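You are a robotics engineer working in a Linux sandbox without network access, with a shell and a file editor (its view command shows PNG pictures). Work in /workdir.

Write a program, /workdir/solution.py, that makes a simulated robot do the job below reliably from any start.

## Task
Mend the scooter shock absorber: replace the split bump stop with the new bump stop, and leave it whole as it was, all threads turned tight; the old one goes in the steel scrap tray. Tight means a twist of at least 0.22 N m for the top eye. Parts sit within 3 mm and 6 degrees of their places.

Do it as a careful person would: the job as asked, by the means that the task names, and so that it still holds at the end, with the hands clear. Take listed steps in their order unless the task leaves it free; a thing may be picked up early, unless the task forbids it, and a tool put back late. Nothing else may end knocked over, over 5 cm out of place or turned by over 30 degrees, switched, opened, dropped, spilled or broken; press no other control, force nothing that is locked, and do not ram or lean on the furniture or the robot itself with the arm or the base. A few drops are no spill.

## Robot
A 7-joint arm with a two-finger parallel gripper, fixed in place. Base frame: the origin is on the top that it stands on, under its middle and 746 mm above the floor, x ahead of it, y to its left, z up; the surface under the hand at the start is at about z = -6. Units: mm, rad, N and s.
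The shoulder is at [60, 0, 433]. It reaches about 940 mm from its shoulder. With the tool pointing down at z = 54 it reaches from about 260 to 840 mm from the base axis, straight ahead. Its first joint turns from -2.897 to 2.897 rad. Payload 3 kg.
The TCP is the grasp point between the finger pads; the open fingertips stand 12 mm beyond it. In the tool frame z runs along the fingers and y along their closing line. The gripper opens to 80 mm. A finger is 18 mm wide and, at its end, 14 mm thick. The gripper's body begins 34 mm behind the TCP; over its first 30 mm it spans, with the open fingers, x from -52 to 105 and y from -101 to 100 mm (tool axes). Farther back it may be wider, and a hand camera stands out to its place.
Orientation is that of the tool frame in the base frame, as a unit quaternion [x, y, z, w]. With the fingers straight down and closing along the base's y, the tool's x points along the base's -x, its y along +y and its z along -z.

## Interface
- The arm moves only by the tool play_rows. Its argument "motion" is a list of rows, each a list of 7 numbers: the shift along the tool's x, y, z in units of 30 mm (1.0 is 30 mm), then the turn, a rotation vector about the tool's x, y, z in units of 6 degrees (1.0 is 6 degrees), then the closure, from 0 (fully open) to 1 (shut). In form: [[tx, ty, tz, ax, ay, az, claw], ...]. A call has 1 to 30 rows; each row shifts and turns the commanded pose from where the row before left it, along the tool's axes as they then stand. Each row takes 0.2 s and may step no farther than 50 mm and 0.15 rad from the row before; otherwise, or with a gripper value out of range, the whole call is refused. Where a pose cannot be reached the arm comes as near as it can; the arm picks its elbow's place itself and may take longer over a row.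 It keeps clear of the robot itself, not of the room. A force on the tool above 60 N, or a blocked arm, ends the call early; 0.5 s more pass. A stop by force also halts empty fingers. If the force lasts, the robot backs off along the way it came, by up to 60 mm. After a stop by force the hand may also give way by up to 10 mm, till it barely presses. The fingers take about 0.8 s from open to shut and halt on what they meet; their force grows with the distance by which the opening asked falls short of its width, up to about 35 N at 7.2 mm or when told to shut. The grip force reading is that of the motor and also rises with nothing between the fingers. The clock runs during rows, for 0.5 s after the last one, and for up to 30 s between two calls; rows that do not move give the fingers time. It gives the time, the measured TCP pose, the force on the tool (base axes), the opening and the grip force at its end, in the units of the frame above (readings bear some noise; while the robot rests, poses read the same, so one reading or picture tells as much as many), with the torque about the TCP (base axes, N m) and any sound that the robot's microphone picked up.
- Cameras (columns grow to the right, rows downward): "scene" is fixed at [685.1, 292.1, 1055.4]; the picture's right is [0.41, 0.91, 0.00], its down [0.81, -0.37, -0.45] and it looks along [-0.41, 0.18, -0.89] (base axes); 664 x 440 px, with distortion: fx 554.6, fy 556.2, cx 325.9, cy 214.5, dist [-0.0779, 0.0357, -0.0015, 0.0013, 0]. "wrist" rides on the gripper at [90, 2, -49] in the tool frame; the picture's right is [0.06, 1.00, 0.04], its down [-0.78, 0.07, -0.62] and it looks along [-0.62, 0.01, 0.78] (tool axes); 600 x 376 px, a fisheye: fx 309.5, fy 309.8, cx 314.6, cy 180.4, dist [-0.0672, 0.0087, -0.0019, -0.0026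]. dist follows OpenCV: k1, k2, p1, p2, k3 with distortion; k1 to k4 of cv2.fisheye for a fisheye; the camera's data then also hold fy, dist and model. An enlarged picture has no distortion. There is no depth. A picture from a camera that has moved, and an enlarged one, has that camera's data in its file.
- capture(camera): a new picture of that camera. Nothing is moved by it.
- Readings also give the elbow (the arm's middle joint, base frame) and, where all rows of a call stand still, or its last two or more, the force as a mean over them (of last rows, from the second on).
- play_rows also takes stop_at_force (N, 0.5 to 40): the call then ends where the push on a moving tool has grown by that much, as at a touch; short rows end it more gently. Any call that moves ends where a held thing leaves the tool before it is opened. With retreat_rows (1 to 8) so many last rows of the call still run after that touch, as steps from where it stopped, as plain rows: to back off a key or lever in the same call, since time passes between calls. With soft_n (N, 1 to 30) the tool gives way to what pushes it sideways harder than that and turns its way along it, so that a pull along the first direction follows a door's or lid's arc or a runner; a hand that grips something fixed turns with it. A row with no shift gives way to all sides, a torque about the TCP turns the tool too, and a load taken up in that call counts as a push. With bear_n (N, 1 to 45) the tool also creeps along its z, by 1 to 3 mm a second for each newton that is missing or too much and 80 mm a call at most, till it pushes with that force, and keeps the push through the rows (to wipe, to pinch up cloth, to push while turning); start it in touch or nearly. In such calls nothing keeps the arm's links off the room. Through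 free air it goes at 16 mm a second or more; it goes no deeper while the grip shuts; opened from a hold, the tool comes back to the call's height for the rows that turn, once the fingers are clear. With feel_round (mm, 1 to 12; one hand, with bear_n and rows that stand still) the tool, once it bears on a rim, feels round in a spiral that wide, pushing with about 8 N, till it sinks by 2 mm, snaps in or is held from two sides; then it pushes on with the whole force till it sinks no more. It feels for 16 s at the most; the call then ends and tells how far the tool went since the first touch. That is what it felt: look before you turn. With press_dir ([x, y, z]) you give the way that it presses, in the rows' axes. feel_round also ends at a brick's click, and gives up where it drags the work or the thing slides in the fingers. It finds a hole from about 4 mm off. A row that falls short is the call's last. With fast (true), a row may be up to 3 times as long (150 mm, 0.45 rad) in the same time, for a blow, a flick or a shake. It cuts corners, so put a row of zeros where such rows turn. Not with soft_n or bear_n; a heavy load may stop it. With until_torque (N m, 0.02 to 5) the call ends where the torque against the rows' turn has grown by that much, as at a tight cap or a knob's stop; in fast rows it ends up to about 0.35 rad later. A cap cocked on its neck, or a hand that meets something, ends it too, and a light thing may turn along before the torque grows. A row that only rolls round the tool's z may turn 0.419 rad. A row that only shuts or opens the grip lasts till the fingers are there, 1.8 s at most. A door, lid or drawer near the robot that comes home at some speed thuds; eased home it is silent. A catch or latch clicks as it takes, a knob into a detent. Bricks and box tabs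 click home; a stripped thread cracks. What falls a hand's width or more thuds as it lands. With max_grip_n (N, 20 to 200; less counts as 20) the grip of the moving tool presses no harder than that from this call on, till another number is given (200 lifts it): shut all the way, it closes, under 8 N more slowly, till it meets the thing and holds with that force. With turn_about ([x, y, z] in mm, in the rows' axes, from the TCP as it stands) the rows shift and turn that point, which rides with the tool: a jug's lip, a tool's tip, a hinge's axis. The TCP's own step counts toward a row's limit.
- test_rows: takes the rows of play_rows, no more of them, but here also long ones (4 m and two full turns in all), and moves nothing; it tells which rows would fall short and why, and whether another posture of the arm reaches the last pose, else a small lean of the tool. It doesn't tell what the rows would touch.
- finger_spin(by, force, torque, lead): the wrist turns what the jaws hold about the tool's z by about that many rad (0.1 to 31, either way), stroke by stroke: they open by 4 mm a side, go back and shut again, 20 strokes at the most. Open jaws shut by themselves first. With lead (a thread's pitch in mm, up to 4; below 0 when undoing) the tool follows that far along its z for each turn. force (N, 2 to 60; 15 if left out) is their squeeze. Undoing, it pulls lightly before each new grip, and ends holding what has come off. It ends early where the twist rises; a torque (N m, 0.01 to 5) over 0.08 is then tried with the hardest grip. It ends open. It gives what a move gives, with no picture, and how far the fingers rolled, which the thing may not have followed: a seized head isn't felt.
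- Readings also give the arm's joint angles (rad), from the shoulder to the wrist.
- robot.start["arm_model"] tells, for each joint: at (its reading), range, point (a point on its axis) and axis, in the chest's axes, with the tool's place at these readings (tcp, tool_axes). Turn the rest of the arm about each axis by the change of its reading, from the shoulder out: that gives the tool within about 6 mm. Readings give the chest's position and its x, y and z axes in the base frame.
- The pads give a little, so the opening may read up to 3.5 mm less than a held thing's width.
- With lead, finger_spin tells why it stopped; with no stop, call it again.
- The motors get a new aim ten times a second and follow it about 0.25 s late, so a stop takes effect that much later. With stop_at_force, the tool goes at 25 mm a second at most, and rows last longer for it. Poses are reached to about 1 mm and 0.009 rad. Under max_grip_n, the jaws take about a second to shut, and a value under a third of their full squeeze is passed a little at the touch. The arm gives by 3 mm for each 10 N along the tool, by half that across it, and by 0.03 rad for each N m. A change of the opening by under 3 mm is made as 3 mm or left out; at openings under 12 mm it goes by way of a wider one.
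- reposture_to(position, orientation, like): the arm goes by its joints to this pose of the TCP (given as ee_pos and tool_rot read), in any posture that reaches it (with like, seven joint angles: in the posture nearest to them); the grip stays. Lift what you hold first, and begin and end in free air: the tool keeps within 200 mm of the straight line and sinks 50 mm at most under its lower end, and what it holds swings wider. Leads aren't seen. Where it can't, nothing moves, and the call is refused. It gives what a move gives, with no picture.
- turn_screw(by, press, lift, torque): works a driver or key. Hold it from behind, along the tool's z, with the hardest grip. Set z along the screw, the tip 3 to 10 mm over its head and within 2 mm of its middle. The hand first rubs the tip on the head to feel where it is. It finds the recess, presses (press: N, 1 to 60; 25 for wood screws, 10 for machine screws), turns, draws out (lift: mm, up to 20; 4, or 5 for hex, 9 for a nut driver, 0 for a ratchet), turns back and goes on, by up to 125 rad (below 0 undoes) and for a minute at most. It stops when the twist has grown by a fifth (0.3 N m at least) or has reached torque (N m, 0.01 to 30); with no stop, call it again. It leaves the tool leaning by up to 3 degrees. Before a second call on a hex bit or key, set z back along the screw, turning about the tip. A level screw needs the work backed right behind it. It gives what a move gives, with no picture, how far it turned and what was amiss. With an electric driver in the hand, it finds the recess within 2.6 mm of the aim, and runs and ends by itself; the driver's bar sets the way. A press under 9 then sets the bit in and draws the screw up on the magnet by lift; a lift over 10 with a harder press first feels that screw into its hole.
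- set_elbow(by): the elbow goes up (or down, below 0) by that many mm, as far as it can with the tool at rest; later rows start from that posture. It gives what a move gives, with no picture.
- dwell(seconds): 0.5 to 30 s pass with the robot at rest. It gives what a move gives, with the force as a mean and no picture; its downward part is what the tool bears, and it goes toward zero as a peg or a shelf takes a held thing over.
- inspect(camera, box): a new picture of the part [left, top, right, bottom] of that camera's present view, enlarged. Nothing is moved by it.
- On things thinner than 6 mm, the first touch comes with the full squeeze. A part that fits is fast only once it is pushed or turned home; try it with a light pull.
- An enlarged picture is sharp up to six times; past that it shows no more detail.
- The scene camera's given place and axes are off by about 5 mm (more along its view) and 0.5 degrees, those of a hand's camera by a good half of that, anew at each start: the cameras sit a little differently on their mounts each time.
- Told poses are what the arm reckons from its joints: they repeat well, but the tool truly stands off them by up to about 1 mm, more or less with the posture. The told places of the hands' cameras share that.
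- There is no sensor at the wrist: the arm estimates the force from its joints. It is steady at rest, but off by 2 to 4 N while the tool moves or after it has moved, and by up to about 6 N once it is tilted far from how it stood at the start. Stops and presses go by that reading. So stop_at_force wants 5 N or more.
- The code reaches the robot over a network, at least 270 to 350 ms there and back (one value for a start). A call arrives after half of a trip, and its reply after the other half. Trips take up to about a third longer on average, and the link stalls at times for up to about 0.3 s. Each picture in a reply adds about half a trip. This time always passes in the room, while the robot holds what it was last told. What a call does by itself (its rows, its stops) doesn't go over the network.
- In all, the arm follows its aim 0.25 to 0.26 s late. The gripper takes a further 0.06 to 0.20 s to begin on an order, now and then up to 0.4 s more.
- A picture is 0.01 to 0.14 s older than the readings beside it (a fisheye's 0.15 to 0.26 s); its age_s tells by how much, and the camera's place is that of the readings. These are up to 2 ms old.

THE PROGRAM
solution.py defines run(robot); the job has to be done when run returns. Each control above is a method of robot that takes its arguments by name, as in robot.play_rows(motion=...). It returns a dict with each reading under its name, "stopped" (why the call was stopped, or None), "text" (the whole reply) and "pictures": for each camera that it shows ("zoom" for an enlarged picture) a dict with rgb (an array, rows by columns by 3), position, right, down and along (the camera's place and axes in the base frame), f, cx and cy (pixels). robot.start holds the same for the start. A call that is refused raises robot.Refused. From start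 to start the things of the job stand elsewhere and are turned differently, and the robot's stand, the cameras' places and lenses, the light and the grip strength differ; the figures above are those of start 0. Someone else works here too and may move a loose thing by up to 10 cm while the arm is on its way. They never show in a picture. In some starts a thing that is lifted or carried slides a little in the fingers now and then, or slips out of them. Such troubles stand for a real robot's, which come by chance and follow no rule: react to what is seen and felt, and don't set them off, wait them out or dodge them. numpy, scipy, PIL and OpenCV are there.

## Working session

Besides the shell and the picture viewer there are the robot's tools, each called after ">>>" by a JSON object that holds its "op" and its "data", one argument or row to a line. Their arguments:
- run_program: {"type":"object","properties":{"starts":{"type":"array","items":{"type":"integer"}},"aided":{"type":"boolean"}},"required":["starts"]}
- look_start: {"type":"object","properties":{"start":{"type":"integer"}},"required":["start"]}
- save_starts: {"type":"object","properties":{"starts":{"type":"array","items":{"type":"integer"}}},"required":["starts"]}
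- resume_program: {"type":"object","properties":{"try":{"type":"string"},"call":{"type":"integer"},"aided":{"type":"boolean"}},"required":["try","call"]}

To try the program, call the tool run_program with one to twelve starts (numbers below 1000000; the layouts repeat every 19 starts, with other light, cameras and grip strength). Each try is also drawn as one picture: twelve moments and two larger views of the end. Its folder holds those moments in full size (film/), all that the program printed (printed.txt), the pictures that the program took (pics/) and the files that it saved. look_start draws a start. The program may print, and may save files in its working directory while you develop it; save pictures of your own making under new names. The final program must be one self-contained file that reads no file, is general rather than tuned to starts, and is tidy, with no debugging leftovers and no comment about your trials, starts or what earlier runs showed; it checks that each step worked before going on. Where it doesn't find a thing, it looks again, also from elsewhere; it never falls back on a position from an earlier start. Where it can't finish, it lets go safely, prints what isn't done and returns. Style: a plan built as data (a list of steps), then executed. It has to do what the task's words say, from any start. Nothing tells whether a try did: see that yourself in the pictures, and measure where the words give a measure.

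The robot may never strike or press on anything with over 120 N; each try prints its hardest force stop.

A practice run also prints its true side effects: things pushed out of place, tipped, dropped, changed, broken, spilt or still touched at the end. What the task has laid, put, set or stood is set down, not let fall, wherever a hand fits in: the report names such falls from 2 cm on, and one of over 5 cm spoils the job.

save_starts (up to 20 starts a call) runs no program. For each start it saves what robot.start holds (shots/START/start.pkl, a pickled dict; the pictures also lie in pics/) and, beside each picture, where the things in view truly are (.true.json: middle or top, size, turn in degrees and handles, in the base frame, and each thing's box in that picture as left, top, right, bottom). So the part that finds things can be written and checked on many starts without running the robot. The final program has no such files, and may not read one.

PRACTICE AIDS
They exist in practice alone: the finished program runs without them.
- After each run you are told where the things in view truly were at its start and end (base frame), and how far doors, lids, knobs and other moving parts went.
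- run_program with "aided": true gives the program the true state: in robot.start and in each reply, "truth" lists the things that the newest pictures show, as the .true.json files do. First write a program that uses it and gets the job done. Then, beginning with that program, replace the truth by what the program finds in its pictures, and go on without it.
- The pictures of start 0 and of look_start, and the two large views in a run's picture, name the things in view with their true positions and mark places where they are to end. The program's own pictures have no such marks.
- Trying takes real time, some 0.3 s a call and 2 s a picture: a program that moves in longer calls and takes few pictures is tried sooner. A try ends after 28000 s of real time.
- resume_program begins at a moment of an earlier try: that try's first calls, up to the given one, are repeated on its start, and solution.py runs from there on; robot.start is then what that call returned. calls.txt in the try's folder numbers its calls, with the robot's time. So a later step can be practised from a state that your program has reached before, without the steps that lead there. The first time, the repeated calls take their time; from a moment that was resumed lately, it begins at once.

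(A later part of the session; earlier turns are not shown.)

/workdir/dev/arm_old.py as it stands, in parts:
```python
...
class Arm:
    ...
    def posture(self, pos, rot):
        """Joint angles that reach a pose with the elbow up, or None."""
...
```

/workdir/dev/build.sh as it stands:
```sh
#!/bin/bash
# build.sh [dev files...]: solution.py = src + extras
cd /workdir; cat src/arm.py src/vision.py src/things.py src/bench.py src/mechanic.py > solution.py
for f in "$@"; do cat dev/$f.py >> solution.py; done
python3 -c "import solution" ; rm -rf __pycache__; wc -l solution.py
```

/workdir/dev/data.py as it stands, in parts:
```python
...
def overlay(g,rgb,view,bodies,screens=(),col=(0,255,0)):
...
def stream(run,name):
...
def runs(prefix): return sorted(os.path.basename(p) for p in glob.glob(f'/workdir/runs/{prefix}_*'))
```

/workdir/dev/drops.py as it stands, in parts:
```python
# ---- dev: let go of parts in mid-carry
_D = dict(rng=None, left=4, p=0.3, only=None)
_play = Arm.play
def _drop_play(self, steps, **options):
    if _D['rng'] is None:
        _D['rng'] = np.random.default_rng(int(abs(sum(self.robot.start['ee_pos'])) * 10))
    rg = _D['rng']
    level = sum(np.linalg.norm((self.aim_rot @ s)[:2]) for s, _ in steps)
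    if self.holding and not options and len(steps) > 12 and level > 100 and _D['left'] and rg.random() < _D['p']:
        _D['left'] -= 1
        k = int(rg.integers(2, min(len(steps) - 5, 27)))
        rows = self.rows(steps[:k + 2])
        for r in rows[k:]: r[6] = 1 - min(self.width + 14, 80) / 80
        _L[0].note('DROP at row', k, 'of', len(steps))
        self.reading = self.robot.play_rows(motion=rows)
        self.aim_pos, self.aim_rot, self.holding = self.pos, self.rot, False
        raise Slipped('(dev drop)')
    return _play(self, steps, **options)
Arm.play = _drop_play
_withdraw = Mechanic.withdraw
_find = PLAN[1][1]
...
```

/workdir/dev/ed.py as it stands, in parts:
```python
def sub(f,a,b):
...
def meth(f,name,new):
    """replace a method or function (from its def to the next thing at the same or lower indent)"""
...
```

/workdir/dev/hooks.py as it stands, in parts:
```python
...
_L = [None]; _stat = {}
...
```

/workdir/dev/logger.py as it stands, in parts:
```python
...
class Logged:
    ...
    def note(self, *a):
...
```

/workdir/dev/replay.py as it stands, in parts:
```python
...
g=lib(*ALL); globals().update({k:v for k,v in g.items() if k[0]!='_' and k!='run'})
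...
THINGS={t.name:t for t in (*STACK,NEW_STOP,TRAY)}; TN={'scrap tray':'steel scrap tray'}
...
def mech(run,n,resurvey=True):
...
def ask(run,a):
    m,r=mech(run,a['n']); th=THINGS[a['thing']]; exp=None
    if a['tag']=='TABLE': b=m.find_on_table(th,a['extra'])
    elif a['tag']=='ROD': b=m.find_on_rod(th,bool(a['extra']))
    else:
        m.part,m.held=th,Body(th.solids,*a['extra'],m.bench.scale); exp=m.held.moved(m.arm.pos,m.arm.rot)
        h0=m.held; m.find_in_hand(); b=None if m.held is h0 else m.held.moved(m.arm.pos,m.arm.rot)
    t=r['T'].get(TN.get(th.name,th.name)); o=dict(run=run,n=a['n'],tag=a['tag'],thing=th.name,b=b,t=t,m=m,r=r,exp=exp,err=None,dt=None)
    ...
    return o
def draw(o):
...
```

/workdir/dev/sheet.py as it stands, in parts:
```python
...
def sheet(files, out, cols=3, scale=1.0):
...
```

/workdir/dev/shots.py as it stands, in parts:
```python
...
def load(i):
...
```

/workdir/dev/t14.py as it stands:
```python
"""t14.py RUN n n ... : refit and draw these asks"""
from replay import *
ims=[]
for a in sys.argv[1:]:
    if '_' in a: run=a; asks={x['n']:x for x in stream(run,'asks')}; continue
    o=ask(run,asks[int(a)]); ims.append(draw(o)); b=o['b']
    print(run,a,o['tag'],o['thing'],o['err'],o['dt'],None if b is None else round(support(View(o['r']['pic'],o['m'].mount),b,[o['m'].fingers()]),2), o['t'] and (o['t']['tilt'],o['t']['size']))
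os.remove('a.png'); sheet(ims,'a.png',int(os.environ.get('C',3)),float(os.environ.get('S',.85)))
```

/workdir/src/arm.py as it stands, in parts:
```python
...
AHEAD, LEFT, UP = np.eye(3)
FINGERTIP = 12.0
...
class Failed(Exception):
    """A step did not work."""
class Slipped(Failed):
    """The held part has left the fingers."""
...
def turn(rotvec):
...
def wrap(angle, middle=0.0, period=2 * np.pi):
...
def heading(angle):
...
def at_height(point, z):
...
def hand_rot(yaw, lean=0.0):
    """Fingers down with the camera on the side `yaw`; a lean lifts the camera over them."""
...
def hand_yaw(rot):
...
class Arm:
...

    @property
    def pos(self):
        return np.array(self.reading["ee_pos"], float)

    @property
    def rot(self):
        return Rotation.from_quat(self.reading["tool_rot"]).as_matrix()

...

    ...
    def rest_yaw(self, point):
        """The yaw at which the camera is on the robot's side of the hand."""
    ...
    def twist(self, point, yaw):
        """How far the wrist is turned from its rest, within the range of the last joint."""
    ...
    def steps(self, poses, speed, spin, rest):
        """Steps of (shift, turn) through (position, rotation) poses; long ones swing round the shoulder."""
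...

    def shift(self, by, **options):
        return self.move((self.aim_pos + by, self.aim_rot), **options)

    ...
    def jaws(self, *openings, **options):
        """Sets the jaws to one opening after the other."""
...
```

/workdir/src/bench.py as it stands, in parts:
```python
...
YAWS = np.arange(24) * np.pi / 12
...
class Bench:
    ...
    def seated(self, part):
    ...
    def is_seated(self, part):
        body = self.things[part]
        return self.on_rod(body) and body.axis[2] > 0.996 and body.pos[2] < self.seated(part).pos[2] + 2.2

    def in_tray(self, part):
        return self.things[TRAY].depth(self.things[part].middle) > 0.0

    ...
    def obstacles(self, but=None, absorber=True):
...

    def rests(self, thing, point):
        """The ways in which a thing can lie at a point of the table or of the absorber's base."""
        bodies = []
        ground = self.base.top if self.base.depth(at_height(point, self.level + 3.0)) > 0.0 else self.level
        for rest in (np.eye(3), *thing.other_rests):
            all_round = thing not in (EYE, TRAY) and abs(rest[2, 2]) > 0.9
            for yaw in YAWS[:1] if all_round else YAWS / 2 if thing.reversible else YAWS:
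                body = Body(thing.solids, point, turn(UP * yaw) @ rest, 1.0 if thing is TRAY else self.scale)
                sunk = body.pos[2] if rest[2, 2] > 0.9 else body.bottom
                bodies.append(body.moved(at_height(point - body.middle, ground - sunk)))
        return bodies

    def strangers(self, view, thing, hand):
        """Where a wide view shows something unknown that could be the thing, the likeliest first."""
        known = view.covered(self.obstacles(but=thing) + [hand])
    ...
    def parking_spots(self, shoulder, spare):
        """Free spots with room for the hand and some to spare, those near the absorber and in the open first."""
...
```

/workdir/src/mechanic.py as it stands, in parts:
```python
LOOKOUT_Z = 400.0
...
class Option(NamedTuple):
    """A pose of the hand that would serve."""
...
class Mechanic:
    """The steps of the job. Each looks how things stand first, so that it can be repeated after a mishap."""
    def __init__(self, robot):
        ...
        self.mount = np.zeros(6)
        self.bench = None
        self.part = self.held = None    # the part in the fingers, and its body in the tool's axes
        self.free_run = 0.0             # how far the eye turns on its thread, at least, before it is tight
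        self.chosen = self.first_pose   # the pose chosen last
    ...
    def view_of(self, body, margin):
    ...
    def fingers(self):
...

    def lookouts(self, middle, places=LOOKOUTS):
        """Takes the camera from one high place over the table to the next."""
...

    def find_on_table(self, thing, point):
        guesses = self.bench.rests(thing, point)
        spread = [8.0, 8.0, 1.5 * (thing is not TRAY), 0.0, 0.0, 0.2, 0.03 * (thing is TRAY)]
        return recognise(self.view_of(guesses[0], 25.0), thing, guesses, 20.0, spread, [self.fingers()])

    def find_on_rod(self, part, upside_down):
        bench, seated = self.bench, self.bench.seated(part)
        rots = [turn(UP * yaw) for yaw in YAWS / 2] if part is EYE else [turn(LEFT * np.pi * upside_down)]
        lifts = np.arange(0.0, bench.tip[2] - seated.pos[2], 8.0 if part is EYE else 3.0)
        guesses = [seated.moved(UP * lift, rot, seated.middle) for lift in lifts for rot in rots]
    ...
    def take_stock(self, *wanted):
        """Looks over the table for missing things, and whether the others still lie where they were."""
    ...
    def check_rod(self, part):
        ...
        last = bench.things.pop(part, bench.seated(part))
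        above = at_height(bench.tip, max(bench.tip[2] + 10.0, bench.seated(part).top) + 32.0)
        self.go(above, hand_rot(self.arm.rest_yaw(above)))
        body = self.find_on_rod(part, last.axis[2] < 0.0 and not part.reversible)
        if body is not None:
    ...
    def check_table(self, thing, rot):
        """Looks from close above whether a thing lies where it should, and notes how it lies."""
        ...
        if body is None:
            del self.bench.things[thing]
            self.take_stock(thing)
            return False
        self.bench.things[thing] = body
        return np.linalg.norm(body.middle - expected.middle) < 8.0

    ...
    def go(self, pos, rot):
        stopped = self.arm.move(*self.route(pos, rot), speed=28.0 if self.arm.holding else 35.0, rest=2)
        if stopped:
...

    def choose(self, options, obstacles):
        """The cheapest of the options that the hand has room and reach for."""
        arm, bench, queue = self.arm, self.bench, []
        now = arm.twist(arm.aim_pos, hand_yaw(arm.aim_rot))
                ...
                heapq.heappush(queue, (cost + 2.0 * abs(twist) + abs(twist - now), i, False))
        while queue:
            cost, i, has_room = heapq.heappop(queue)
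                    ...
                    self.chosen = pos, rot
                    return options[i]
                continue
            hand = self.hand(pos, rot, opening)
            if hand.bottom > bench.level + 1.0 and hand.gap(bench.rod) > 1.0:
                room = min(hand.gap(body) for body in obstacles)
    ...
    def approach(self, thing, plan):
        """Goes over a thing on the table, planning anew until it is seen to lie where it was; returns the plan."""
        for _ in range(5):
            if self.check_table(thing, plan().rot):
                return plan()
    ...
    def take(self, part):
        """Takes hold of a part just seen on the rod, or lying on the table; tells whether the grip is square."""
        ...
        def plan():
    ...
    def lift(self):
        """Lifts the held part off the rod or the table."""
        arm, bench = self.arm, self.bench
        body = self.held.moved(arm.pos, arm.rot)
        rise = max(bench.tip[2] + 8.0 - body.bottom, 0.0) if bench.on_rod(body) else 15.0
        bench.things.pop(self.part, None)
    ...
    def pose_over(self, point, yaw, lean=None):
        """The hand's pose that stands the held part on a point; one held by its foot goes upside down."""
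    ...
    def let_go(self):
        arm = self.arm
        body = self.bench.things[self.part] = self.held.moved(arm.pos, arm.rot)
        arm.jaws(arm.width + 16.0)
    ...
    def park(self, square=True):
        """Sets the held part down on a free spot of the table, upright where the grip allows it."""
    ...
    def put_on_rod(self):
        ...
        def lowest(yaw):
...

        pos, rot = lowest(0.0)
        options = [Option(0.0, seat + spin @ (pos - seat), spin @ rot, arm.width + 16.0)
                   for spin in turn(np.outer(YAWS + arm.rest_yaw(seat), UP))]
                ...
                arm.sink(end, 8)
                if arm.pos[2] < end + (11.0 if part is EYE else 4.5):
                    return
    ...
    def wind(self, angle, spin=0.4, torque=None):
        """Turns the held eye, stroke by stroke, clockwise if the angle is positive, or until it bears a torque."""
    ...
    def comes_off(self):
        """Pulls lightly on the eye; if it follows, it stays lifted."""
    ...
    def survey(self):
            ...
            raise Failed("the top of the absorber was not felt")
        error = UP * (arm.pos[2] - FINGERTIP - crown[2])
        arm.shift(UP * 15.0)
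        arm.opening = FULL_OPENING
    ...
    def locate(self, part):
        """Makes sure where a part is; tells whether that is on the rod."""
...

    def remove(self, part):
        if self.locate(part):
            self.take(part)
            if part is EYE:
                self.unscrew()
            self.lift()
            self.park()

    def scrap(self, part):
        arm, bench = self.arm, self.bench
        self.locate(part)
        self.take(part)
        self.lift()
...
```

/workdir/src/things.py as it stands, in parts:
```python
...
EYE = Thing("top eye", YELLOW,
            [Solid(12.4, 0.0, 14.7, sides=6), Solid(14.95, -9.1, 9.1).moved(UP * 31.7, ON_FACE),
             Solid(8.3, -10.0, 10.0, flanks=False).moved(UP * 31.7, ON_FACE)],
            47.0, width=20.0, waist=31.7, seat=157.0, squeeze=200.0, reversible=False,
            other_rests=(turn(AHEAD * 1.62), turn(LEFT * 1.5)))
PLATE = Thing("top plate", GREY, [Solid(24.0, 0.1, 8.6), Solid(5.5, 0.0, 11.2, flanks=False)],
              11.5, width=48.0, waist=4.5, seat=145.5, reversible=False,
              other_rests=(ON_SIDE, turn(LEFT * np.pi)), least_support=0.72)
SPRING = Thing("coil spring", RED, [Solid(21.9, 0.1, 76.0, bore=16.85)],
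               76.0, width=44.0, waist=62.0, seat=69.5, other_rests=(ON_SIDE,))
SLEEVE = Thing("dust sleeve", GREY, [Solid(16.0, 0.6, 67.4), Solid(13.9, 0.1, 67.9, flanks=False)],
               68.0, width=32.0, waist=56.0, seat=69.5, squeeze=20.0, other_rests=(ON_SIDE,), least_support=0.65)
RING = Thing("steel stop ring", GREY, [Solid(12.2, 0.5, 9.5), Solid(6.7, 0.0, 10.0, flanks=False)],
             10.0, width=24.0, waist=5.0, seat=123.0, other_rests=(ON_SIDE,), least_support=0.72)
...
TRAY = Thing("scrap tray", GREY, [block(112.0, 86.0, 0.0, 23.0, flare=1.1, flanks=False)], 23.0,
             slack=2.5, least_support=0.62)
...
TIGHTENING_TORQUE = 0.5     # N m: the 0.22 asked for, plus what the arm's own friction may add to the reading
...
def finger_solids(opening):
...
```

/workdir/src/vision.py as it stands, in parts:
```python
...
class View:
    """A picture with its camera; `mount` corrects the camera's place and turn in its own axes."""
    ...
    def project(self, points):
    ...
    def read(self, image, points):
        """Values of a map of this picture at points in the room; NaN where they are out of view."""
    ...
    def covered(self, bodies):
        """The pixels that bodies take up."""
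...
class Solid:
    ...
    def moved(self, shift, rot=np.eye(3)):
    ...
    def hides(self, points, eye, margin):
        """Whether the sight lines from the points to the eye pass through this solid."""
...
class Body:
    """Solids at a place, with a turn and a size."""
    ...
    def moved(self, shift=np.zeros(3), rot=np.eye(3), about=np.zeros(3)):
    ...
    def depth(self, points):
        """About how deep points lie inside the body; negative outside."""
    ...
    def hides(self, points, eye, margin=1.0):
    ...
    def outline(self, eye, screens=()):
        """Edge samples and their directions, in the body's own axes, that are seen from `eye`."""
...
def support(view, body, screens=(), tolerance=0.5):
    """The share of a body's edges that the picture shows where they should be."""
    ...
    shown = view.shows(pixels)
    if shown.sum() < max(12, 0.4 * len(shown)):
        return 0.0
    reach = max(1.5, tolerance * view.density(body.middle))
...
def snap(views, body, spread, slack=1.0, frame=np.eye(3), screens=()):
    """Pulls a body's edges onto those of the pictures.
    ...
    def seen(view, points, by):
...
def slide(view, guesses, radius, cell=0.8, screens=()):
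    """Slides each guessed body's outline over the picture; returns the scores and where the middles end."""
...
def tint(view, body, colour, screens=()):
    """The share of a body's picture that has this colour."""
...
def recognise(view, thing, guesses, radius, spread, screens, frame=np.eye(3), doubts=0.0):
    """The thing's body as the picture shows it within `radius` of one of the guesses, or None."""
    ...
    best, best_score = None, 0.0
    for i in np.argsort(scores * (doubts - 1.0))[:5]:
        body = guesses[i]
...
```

```bash
cd /workdir && cp -r src dev/src_015 && cd dev && cat > p1.py <<'E'
from ed import *
sub('arm','''    @property
    def width(self):''','''    @property
    def joints(self):
        return list(self.reading["joint angles"])

    @property
    def width(self):''')
sub('arm','''    def shift(self, by, **options):''','''    def reposture(self, like):
        """Changes to the posture nearest to these joint angles, where the arm can."""
        with suppress(self.robot.Refused):
            self.reading = self.robot.reposture_to(position=self.aim_pos.tolist(), like=like,
                                                   orientation=Rotation.from_matrix(self.aim_rot).as_quat().tolist())

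    def shift(self, by, **options):''')
sub('vision','''    if shown.sum() < max(12, 0.4 * len(shown)):
        return 0.0''','''    if shown.sum() < 0.35 * len(body.outline(view.position)[0]):
        return 0.0''')
sub('bench','self.seated(part).pos[2] + 2.2','self.seated(part).pos[2] + 3.0')
sub('bench','return self.things[TRAY].depth(self.things[part].middle) > 0.0',
 'return TRAY in self.things and self.things[TRAY].depth(at_height(self.things[part].middle, self.level + 10.0)) > 0.0')
meth('bench','rests','''
    def rests(self, thing, point):
        """The ways in which a thing can lie at a point of the table, or on something flat there."""
        flats = [self.base] + [body for other, body in self.things.items() if other is PLATE and 0 < thing.width < 30]
        ground = max([self.level] + [body.top for body in flats if body.depth(at_height(point, self.level + 3.0)) > 0])
        bodies = []
        for rest in (np.eye(3), *thing.other_rests):
            all_round = thing not in (EYE, TRAY) and abs(rest[2, 2]) > 0.9
            for yaw in YAWS[:1] if all_round else YAWS / 2 if thing.reversible else YAWS:
                body = Body(thing.solids, point, turn(UP * yaw) @ rest, 1.0 if thing is TRAY else self.scale)
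                sunk = body.pos[2] if rest[2, 2] > 0.9 else body.bottom
                bodies.append(body.moved(at_height(point - body.middle, ground - sunk)))
        return bodies
''')
sub('mechanic','''        self.bench = None
''','''        self.bench = None
        self.posture = None             # the joint angles at which the absorber was measured
''')
sub('mechanic','''        self.free_run = 0.0  ''','''        self.loosened = False           # whether the eye has been turned yet
        self.free_run = 0.0  ''')
meth('mechanic','hand','''
    def hand(self, pos, rot, *openings):
        return Body(self.hand_solids + [solid for each in openings for solid in finger_solids(round(each))], pos, rot)
''')
meth('mechanic','find_on_table','''
    def find_on_table(self, thing, point):
        guesses = self.bench.rests(thing, point)
        view = self.view_of(guesses[0], 25.0)
        others = [self.fingers(), *self.bench.obstacles(but=thing)] + ([self.load()] if self.arm.holding else [])
        screens = [body for body in others if body.hides(guesses[0].hull, view.position, 20.0).any()]
        spread = [8.0, 8.0, 1.5 * (thing is not TRAY), 0.0, 0.0, 0.2, 0.03 * (thing is TRAY)]
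        return recognise(view, thing, guesses, 20.0, spread, screens)
''')
sub('mechanic','''    def lookouts(self''','''    def load(self):
        return self.held.moved(self.arm.pos, self.arm.rot)

    def lookouts(self''')
sub('mechanic','''        body = self.held.moved(arm.pos, arm.rot)
        rise''','''        body = self.load()
        rise''')
sub('mechanic','self.bench.things[self.part] = self.held.moved(arm.pos, arm.rot)','self.bench.things[self.part] = self.load()')
sub('mechanic','''        above = at_height(bench.tip, max(bench.tip[2] + 10.0, bench.seated(part).top) + 32.0)
        self.go(above, hand_rot(self.arm.rest_yaw(above)))
''','''        self.go_over_rod(max(bench.tip[2] + 10.0, bench.seated(part).top) + 32.0)
''')
sub('mechanic','''            del self.bench.things[thing]
            self.take_stock(thing)''','''            del self.bench.things[thing]
            self.unlucky.append(self.chosen)
            self.take_stock(thing)''')
sub('mechanic','expected.middle) < 8.0','expected.middle) < 8.0 * thing.slack')
sub('mechanic','speed=28.0 if self.arm.holding','speed=18.0 if self.arm.holding')
sub('mechanic','''    def choose(self, options''','''    def go_over_rod(self, z):
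        """Goes over the rod in about the posture of the survey, since the arm's errors change with its posture."""
        arm, tip = self.arm, self.bench.tip
        rot = hand_rot(arm.rest_yaw(tip))
        self.go(at_height(tip, z), rot)
        if abs(arm.joints[2] - self.posture[2]) > 0.8:
            self.go(at_height(tip, LOOKOUT_Z), rot)
            arm.reposture(self.posture)
            self.go(at_height(tip, z), rot)

    def choose(self, options''')
sub('mechanic','''        arm, bench, queue = self.arm, self.bench, []''','''        arm, bench, queue, tests_left = self.arm, self.bench, [], 60''')
sub('mechanic','''        while queue:''','''        while queue and tests_left:''')
sub('mechanic','''                    return options[i]
                continue
            hand = self.hand(pos, rot, opening)''','''                    return options[i]
                tests_left -= 1
                continue
            hand = self.hand(pos, rot, opening, opening - 16.0)''')
sub('mechanic','''        for _ in range(5):
            if self.check_table(thing, plan().rot):''','''        if thing not in self.bench.things:
            self.take_stock(thing)
        for _ in range(5):
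            if self.check_table(thing, plan().rot):''')
sub('mechanic','''        pos, rot = lowest(0.0)
''','''        self.go_over_rod(bench.tip[2] + max(part.height, part.width) + 25.0)
        pos, rot = lowest(0.0)
''')
sub('mechanic','(11.0 if part is EYE else 4.5)','(11.0 if part is EYE else 5.5)')
meth('mechanic','unscrew','''
    def unscrew(self, turned=0.3):
        """Undoes the held eye by an angle, and on until it comes off."""
        arm, self.loosened = self.arm, True
        self.wind(-0.3, spin=0.06)
        self.wind(0.3 - turned)
        while turned < 20 * np.pi:
            stroke = wrap(arm.MID_TWIST + np.pi / 2 - arm.twist(self.bench.tip, hand_yaw(arm.aim_rot)), 1.6, np.pi)
            self.wind(-stroke)
            if self.comes_off():
                self.free_run = self.free_run or turned
                return
            turned += stroke
        raise Failed("the top eye does not come off")
''')
sub('mechanic','''            self.take(part)
            self.unscrew()
            arm.move''','''            self.take(part)
            self.unscrew(max(self.free_run, 0.3))
            arm.move''')
meth('mechanic','remove','''
    def remove(self, part):
        on_rod = self.locate(part)
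        if on_rod or self.bench.in_tray(part):
            square = self.take(part)
            if on_rod and part is EYE:
                if self.loosened:   # where it fell back onto its thread, it binds until it is started
                    self.wind(np.pi, spin=0.1, torque=TIGHTENING_TORQUE)
                self.unscrew()
            self.lift()
            self.park(square)
''')
sub('mechanic','''        self.locate(part)
        self.take(part)
        self.lift()
''','''        if not self.locate(part) and bench.in_tray(part):
            return
        self.take(part)
        self.lift()
''')
sub('mechanic','''        error = UP * (arm.pos[2] - FINGERTIP - crown[2])
''','''        error, self.posture = UP * (arm.pos[2] - FINGERTIP - crown[2]), arm.joints
''')
E
python3 p1.py && cd .. && dev/build.sh && cd dev && cat > t20.py <<'E'
"""visible share of outlines in recorded fits"""
from replay import *
from collections import defaultdict
D=defaultdict(list)
for run in runs('014')+runs('015'):
    for f in stream(run,'fits'):
        if f['tag'][:4]!='HAND' and f['tag'][:3]!='ROD': continue
        r=pickle.load(open(f"/workdir/runs/{run}/c{f['n']:03d}.pkl",'rb')); th=THINGS[f['thing']]
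        b=Body(th.solids,f['pos'],f['rot'],f['scale']); fg=Body(finger_solids(round(r['width'])),r['pos'],Rotation.from_quat(r['quat']).as_matrix())
        e=np.array(r['pic']['position']); D[f['tag'][:3],th.name].append(len(b.outline(e,[fg])[0])/len(b.outline(e)[0]))
for k in sorted(D): print(k,len(D[k]),np.round(sorted(D[k])[:4],2).tolist())
E
python3 t20.py
```

```text
1370 solution.py
('HAN', 'coil spring') 33 [0.86, 0.86, 0.86, 0.86]
('HAN', 'dust sleeve') 35 [0.82, 0.84, 0.84, 0.84]
('HAN', 'new bump stop') 47 [0.69, 0.7, 0.7, 0.71]
('HAN', 'split bump stop') 8 [0.72, 0.72, 0.72, 0.73]
('HAN', 'steel stop ring') 34 [0.73, 0.75, 0.75, 0.75]
('HAN', 'top eye') 32 [0.5, 0.63, 0.65, 0.67]
('HAN', 'top plate') 36 [0.82, 0.84, 0.85, 0.85]
('ROD', 'coil spring') 41 [1.0, 1.0, 1.0, 1.0]
('ROD', 'dust sleeve') 39 [1.0, 1.0, 1.0, 1.0]
('ROD', 'new bump stop') 32 [1.0, 1.0, 1.0, 1.0]
('ROD', 'split bump stop') 28 [1.0, 1.0, 1.0, 1.0]
('ROD', 'steel stop ring') 42 [1.0, 1.0, 1.0, 1.0]
('ROD', 'top eye') 90 [1.0, 1.0, 1.0, 1.0]
('ROD', 'top plate') 38 [1.0, 1.0, 1.0, 1.0]
```

```bash
cd /workdir/dev && export OMP_NUM_THREADS=1 OPENBLAS_NUM_THREADS=1 && C=4 S=0.62 python3 t14.py 015_start16 192 241 400 404 500 015_start3 450 458 015_start4 110 154 303 319 015_start7 177
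```

```text
015_start16 192 TABLE steel stop ring [ 3.3 -3.6 11.7] 0.0 0.92 (0, [25.0, 24.0, 10.0])
015_start16 241 TABLE steel stop ring [0.7 0.1 0.7] 8.537736462515939e-07 0.96 (0, [25.0, 24.0, 10.0])
015_start16 400 TABLE steel stop ring None None None (0, [25.0, 24.0, 10.0])
015_start16 404 TABLE steel stop ring None None None (0, [25.0, 24.0, 10.0])
015_start16 500 TABLE steel stop ring [0.9 0.3 0.4] 0.0 0.95 (0, [25.0, 24.0, 10.0])
015_start3 450 TABLE top eye [ 0.3 -1.   0.9] 0.18083718880663469 0.71 (93, [30.0, 24.0, 46.0])
015_start3 458 TABLE top eye [ 0.2 -1.   0.9] 0.18083718880663469 0.72 (93, [30.0, 24.0, 46.0])
015_start4 110 TABLE top eye [ 3.  -1.2 -7.9] 85.99999914622636 0.76 (86, [31.0, 24.0, 47.0])
015_start4 154 TABLE top eye [ 3.  -1.3 -8. ] 86.0 0.76 (86, [31.0, 24.0, 47.0])
015_start4 303 TABLE steel stop ring None None None None
015_start4 319 TABLE steel stop ring None None None None
015_start7 177 TABLE top eye [ 6.9  2.4 -7.5] 86.0 0.56 (86, [28.0, 22.0, 44.0])
```

View /workdir/dev/a.png

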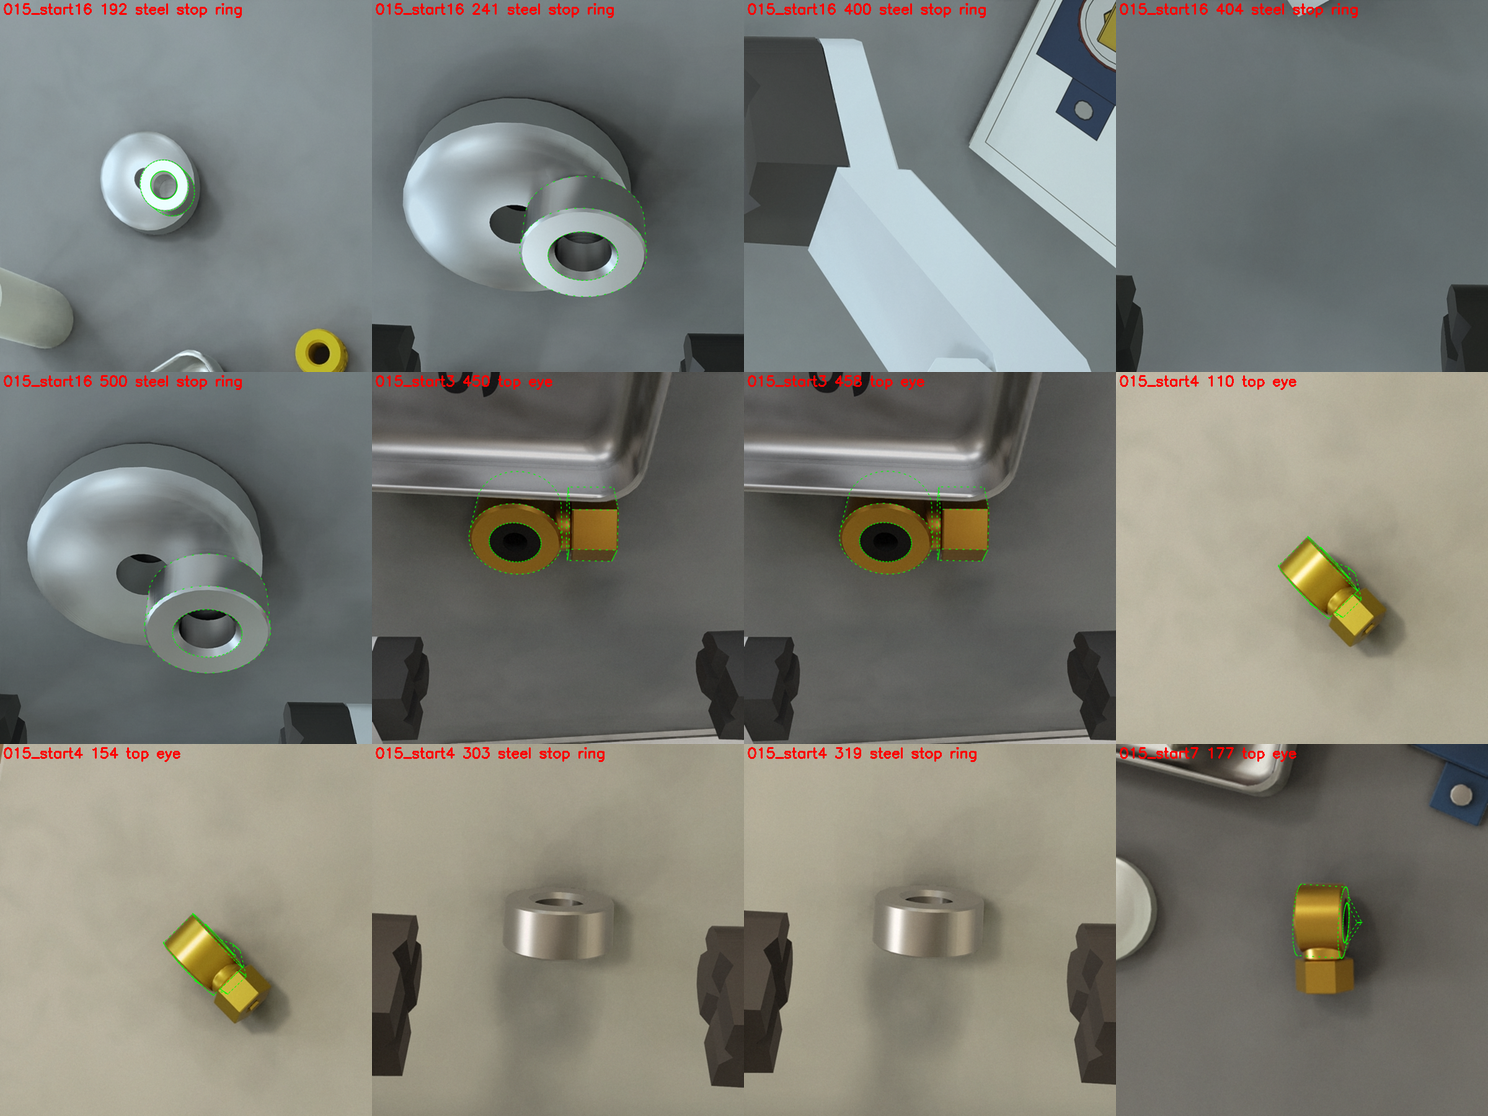

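```bash
cd /workdir/dev && export OMP_NUM_THREADS=1 OPENBLAS_NUM_THREADS=1 && cat > t21.py <<'E'
from replay import *
ims=[]
def rec2(view, thing, guesses, radius, spread, screens, frame=np.eye(3), doubts=0.0):
    scores, middles = slide(view, guesses, radius, 0.8 * thing.slack, screens)
    ways = frame * spread[:3]; seen={}; best=None
    for rank,i in enumerate(np.argsort(-scores)):
        body = guesses[i]; k=tuple(np.round(body.rot[2],1)); seen[k]=seen.get(k,0)+1
        if seen[k]>2: continue
        for _ in range(3):
            pixel = view.project(body.middle)
            slopes = 100 * (view.project(body.middle + 0.01 * ways.T) - pixel).T
            body = body.moved(ways @ np.linalg.lstsq(slopes, middles[i] - pixel, rcond=None)[0])
        body, _ = snap([view], body, spread, thing.slack, frame, screens)
        s=support(view, body, screens, 0.5 * thing.slack)
        print('   ',rank,np.array(k),round(float(scores[i]),2),round(s,2),len(body.outline(view.position,screens)[0]),round(tint(view,body,thing.colour,screens),2),view.covered([body]).sum())
        if best is None or s>best[0]: best=(s,body)
    return best[1]
g['recognise']=rec2
for a in sys.argv[1:]:
    if '_' in a: run=a; asks={x['n']:x for x in stream(run,'asks')}; continue
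    print(run,a); o=ask(run,asks[int(a)]); ims.append(draw(o))
sheet(ims,'a.png',3,.8)
E
python3 t21.py 015_start4 110 303 015_start7 177
```

```text
015_start4 110
    0 [0. 0. 1.] 0.51 0.72 206 0.92 9842
    1 [0. 0. 1.] 0.51 0.72 206 0.92 9842
    2 [-1.   0.   0.1] 0.47 0.51 224 0.91 13498
    5 [-1.   0.   0.1] 0.4 0.38 180 0.92 13679
    7 [ 0.  1. -0.] 0.35 0.41 205 0.56 15290
    9 [ 0.  1. -0.] 0.29 0.37 206 0.57 15412
015_start4 303
    0 [-1.  0.  0.] 0.3 0.41 100 1.0 14089
    1 [-1.  0.  0.] 0.29 0.39 100 1.0 14118
    5 [0. 0. 1.] 0.24 0.34 123 0.91 26084
015_start7 177
    0 [0. 0. 1.] 0.37 0.52 158 0.69 9501
    1 [0. 0. 1.] 0.37 0.52 158 0.69 9501
    2 [-1.   0.   0.1] 0.35 0.5 216 0.88 15298
    3 [-1.   0.   0.1] 0.35 0.43 216 0.88 15448
    15 [ 0.  1. -0.] 0.28 0.32 214 0.6 16718
    16 [ 0.  1. -0.] 0.26 0.32 213 0.66 16318
```

```bash
cd /workdir/dev && export OMP_NUM_THREADS=1 OPENBLAS_NUM_THREADS=1 && sed -i 's/if best is None or s>best\[0\]: best=(s,body)/if k[0]<-.5 and (best is None or s>best[0]): best=(s,body)/' t21.py && python3 t21.py 015_start4 110 303 015_start7 177 >/dev/null
```

```text
(no output)
```

View /workdir/dev/a.png

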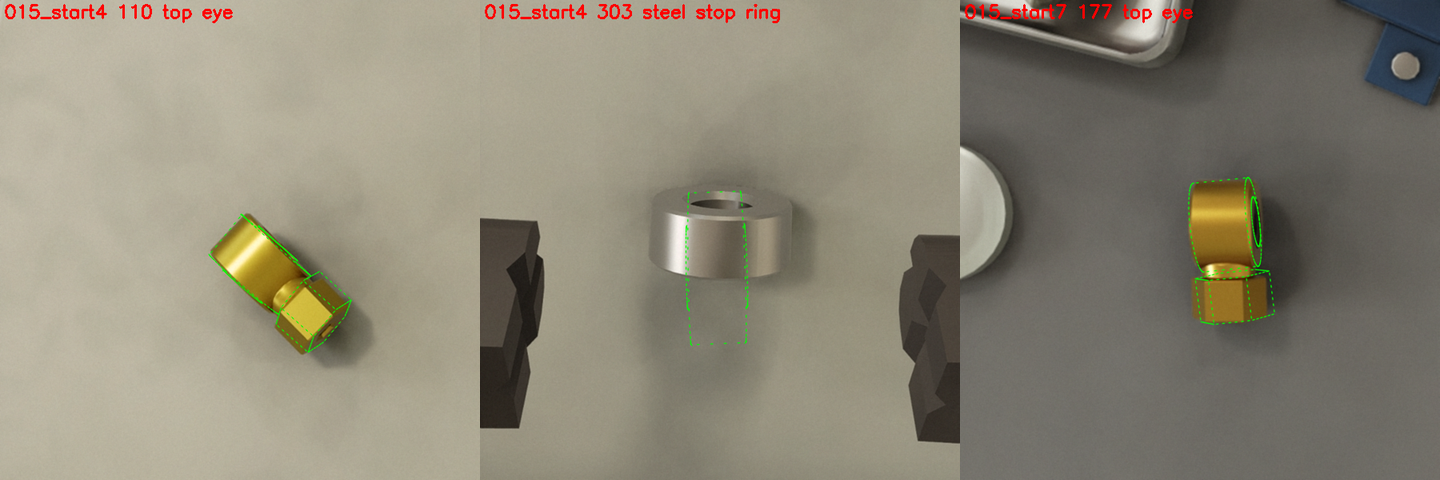

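```bash
cd /workdir/dev && export OMP_NUM_THREADS=1 OPENBLAS_NUM_THREADS=1 && python3 - <<'E'
from ed import *
sub('bench','''            all_round = thing not in (EYE, TRAY) and abs(rest[2, 2]) > 0.9
            for yaw in YAWS[:1] if all_round else YAWS / 2 if thing.reversible else YAWS:
''','''            standing = abs(rest[2, 2]) > 0.9
            count = 1 if standing and thing not in (EYE, TRAY) else 24 if standing or thing.reversible else 48
            for yaw in np.arange(count) * np.pi / 24:
''')
E
python3 t21.py 015_start4 110 303 015_start7 177; grep -B3 -A8 "^303 pic" ../runs/015_start4/log.txt | cut -c1-150;  grep "TABLE steel stop ring err" ../runs/015_start4/log.txt | head -5 | cut -c1-150
```

```text
015_start4 110
    0 [-1.   0.   0.1] 0.59 0.8 224 0.92 13605
    1 [0. 0. 1.] 0.56 0.76 205 0.93 9896
    2 [0. 0. 1.] 0.51 0.72 206 0.92 9842
    3 [-1.   0.   0.1] 0.47 0.51 224 0.91 13498
    9 [ 0.  1. -0.] 0.35 0.39 205 0.59 15352
    10 [ 0.  1. -0.] 0.35 0.41 205 0.56 15290
015_start4 303
    0 [-1.  0.  0.] 0.3 0.41 100 1.0 14089
    1 [-1.  0.  0.] 0.29 0.39 100 1.0 14118
    5 [0. 0. 1.] 0.24 0.34 123 0.91 26084
015_start7 177
    0 [-1.   0.   0.1] 0.47 0.73 216 0.9 15324
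    1 [0. 0. 1.] 0.38 0.47 181 0.69 9597
    2 [0. 0. 1.] 0.37 0.55 162 0.83 10928
    4 [-1.   0.   0.1] 0.35 0.5 216 0.88 15298
    14 [ 0.  1. -0.] 0.3 0.29 214 0.59 16603
    19 [ 0.  1. -0.] 0.28 0.32 214 0.6 16718
301 test_rows [19] every row is in reach
   # CHOSE [399.5,53.3,8.5] twist 0.88 lean 0.7 open 45 room 16 
302 [24] t=539 p=[399.8,52.5,59.9] y=-120.6 tl=40.0 F=[-1.0,2.8,0.0] Tz=0.12 w=45.6 g=0 
303 pic wrist zoom
   # TABLE steel stop ring NONE unseen
   # > take_stock steel stop ring
304 [26] t=546 p=[376.2,397.2,399.1] y=-128.3 tl=28.7 F=[-1.8,2.2,-1.0] Tz=0.0 w=45.6 g=0 
305 pic wrist wrist
306 pic wrist zoom
   # TABLE scrap tray err [508.7,321.0,3.0] yaw 103.9 tilt 0.0 (0.98, 1.0) unseen
307 pic wrist zoom
   # TABLE top plate err [371.4,161.8,-3.6] yaw -0.1 tilt 0.0 (0.97, 0.96) unseen
   # TABLE steel stop ring err [-0.4,-0.6,-0.2] yaw 59.9 tilt 90.0 (0.85, 0.93) true [400,54,4] yaw -30 tilt 90
   # TABLE steel stop ring err [-0.5,-0.7,-0.2] yaw 59.5 tilt 90.0 (0.86, 1.0) true [400,54,4] yaw -30 tilt 90
   # TABLE steel stop ring err [399.4,53.9,3.9] yaw 59.7 tilt 90.0 (0.87, 1.0) unseen
   # TABLE steel stop ring err [399.3,53.5,3.9] yaw 59.8 tilt 90.0 (0.86, 0.99) unseen
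   # TABLE steel stop ring err [399.3,53.5,3.9] yaw 59.9 tilt 90.0 (0.82, 1.0) unseen
```

```bash
cd /workdir/dev && export OMP_NUM_THREADS=1 OPENBLAS_NUM_THREADS=1 && cat > t22.py <<'E'
from replay import *
run='015_start4'; a={x['n']:x for x in stream(run,'asks')}[303]
m,r=mech(run,303); G=m.bench.rests(RING,a['extra']); v=View(r['pic'],m.mount)
s,mid=slide(v,G,20.,.8,[]); print(np.round(s,2).tolist()); print(a['extra'],G[9].middle,G[9].axis, mid[9], v.project(G[9].middle))
im=overlay(g,r['pic']['rgb'],v,[G[9]]); sheet([im],'a.png',1,1.)
E
python3 t22.py
```

```text
[0.24, 0.1, 0.1, 0.12, 0.13, 0.13, 0.14, 0.2, 0.24, 0.27, 0.24, 0.18, 0.18, 0.13, 0.1, 0.1, 0.1, 0.12, 0.19, 0.27, 0.27, 0.3, 0.29, 0.2, 0.17]
[399.5  53.3   3.8] [399.5  53.3   4.1] [0.5 0.9 0. ] [301.8 289.4] [301.8 284. ]
```

View /workdir/dev/a.png

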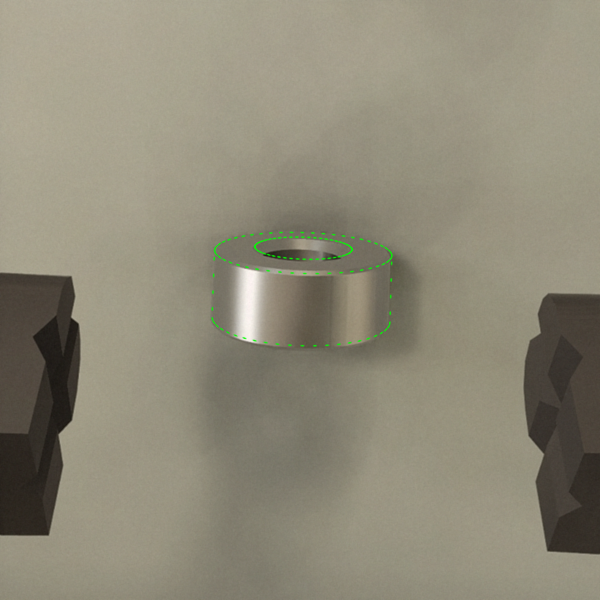

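```bash
cd /workdir/dev && export OMP_NUM_THREADS=1 OPENBLAS_NUM_THREADS=1 && sed -i 's/if seen\[k\]>2/if seen[k]>int(os.environ.get("K",2))/' t21.py && K=8 python3 t21.py 015_start4 303 319 335; cat t10.py
```

```text
015_start4 303
    0 [-1.  0.  0.] 0.3 0.41 100 1.0 14089
    1 [-1.  0.  0.] 0.29 0.39 100 1.0 14118
    2 [-1.  0.  0.] 0.27 0.41 100 1.0 14263
    3 [-1.  0.  0.] 0.27 0.68 127 0.96 18671
    4 [-1.  0.  0.] 0.27 0.25 124 0.95 14830
    5 [0. 0. 1.] 0.24 0.34 123 0.91 26084
    6 [-1.  0.  0.] 0.24 0.48 127 0.9 18647
    7 [-1.  0.  0.] 0.24 0.4 127 0.95 18501
    8 [-1.  0.  0.] 0.2 0.41 127 0.96 18444
015_start4 319
    0 [-1.  0.  0.] 0.3 0.41 100 1.0 14099
    1 [-1.  0.  0.] 0.28 0.37 138 1.0 14163
    2 [-1.  0.  0.] 0.27 0.68 127 0.98 18506
    3 [-1.  0.  0.] 0.27 0.25 125 0.96 14786
    4 [-1.  0.  0.] 0.26 0.42 100 1.0 14180
    5 [0. 0. 1.] 0.26 0.29 123 0.99 26203
    6 [-1.  0.  0.] 0.23 0.51 126 0.98 18508
    7 [-1.  0.  0.] 0.23 0.47 127 0.98 18520
    8 [-1.  0.  0.] 0.2 0.45 127 0.99 18297
015_start4 335
    0 [-1.  0.  0.] 0.29 0.4 100 1.0 14206
    1 [-1.  0.  0.] 0.28 0.46 126 0.98 19071
    2 [-1.  0.  0.] 0.27 0.37 100 1.0 14307
    3 [-1.  0.  0.] 0.27 0.17 125 0.96 15094
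    4 [-1.  0.  0.] 0.27 0.39 139 1.0 14423
    5 [-1.  0.  0.] 0.25 0.44 126 0.98 18877
    6 [0. 0. 1.] 0.25 0.35 123 0.99 26422
    7 [-1.  0.  0.] 0.24 0.52 127 0.97 18739
    8 [-1.  0.  0.] 0.2 0.4 126 0.98 18627
"""collect candidate fits (true and false) with per-sample edge data"""
from replay import *
from multiprocessing import Pool
cv2.setNumThreads(1)
def one(run):
    out=[]; rng=np.random.default_rng(1); cur={}
    def spy(view,body,screens=(),tolerance=0.5):
        th,T=cur['th'],cur['T']; t=T.get(TN.get(th.name,th.name)); c=body.place(UP*th.height/2)
        d=np.linalg.norm(c-t['centre']) if t else 99; tl=np.degrees(np.arccos(np.clip(body.axis[2],-1,1)))
        dt=min(abs(tl-t['tilt']),abs(180-tl-t['tilt']) if th.reversible else 999) if t else 99
        out.append(dict(run=run,n=cur['n'],ask=cur['ask'],tag=cur['tag'],thing=th.name,d=d,dt=dt,pose=(body.pos,body.rot,body.scale),tol=tolerance,sup=support(view,body,screens,tolerance),tint=tint(view,body,th.colour,screens),dens=view.density(body.middle)))
        return 0
    g['support']=support; mech(run,pics(run)[10]); g['support']=spy; cnt={}
    for a in stream(run,'asks'):
        k=(a['tag'],a['thing']); cnt[k]=cnt.get(k,0)+1
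        if cnt[k]>4 or (len(sys.argv)>2 and not re.search(sys.argv[2],a['thing'])) or not os.path.exists(f"/workdir/runs/{run}/c{a['n']:03d}.pkl"): continue
        cur.update(th=THINGS[a['thing']],T=rec(run,a['n'])['T'],n=a['n'],tag=a['tag'],ask=len(out)); o=ask(run,a); m=o['m']
        if a['tag']=='TABLE':
            for th in (PLATE,RING,SLEEVE):
                if th.name!=a['thing'] and rng.random()<.6: cur.update(th=th,ask=len(out)); m.find_on_table(th,a['extra']+np.r_[rng.normal(0,22,2),0])
        if a['tag']=='ROD':
            S=[NEW_STOP if a['thing']=='new bump stop' else OLD_STOP,*STACK[1:]]; i=[s.name for s in S].index(a['thing'])
            if i<5: cur.update(th=S[i+1],ask=len(out)); m.find_on_rod(S[i+1],False)
    return out
R=sum(Pool(2).map(one,sum([runs(p) for p in sys.argv[1].split(',')],[]),1),[]); pickle.dump(R,open('cands.pkl','wb'))
from collections import defaultdict
A=defaultdict(list)
for r in R: A[r['run'],r['ask']].append(r)
P=defaultdict(list);N=defaultdict(list);W=defaultdict(list)
for c in A.values():
    k=(c[0]['tag'],c[0]['thing']); ok=[r for r in c if r['d']<(10 if k[1]=='scrap tray' else 6) and r['dt']<6]
    if ok:
        b=max(ok,key=lambda r:r['sup']); P[k].append((b['sup'],b['tint'])); w=[r['sup'] for r in c if r['dt']>12]
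        if w: W[k].append(b['sup']-max(w))
    elif min(r['d'] for r in c)>15 and k[1]!='scrap tray': N[k].append(max(r['sup']*(r['tint']>.5) for r in c))
np.set_printoptions(precision=2)
for k in sorted({*P,*N}):
    p=np.array(P[k]).reshape(-1,2); print(*k,len(p),'sup',np.sort(p[:,0])[:3],'tint',np.sort(p[:,1])[:2],'margin',np.sort(W[k])[:2],'| neg',len(N[k]),np.sort(N[k])[::-1][:3])
```

```bash
cd /workdir/dev && python3 - <<'E'
from ed import *
sub('vision','(doubts - 1.0))[:5]','(doubts - 1.0))[:7]')
s=open('drops.py').read()
s=s[:s.index('_withdraw =')].replace('left=4, p=0.3','left=2, p=0.17').replace('min(len(steps) - 5, 27)','len(steps) - 3').replace('''        rows = self.rows(steps[:k + 2])
''','''        if k > 25:
            _play(self, steps[:k - 10]); steps = steps[k - 10:]; k = 10
        rows = self.rows(steps[:k + 2])
''')
s+='''
_park = Mechanic.park
def _scen_park(m, *a):
    arm, B, rg = m.arm, m.bench, _D['rng']
    sc = _D.setdefault('sc', int(abs(sum(m.robot.start['ee_pos'])) * 10) % 3)
    if not _D.get('used'):
        if sc == 0 and m.part is EYE:
            _D['used'] = 1; _L[0].note('DROP eye back'); arm.jaws(40.0); raise Slipped('(dev back)')
        if sc == 1 and m.part is PLATE:
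            _D['used'] = 1; _L[0].note('DROP flip')
            o = m.choose([Option(0, s + UP * 60, hand_rot(y, 1.9), 60) for s in islice(B.parking_spots(arm.shoulder, 45.), 8) for y in YAWS] + [Option(50, s + UP * 190, hand_rot(y, 1.9), 60) for s in islice(B.parking_spots(arm.shoulder, 45.), 8) for y in YAWS], B.obstacles())
            m.go(o.pos, o.rot); arm.jaws(70.0); raise Slipped('(dev flip)')
        if sc == 2 and m.part in (SPRING, SLEEVE, EYE) and rg.random() < .5:
            _D['used'] = 1; _L[0].note('DROP near strut')
            o = m.choose([Option(rg.random() * 100, *m.pose_over(B.base.pos + heading(a) * 85 + UP * 15, y, 0.9), arm.width + 20) for a in YAWS[::2] for y in YAWS[::2]], B.obstacles())
            m.go(o.pos, o.rot); arm.jaws(arm.width + 20); raise Slipped('(dev near)')
    return _park(m, *a)
Mechanic.park = _scen_park
'''
open('drops.py','w').write(s)
E
cd .. && dev/build.sh logger hooks drops && python3 - <<'E'
import pickle
for i in range(19,39):
    s=pickle.load(open(f'/workdir/shots/{i}/start.pkl','rb')); print(i,int(abs(sum(s['ee_pos']))*10)%3,end='; ')
E
cd dev; export OMP_NUM_THREADS=1 OPENBLAS_NUM_THREADS=1; (python3 t6.py 014 > t6.out 2>&1 &)
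```

```text
1516 solution.py
19 0; 20 2; 21 2; 22 0; 23 2; 24 0; 25 1; 26 1; 27 2; 28 1; 29 2; 30 1; 31 1; 32 2; 33 0; 34 2; 35 1; 36 2; 37 1; 38 2; 
```

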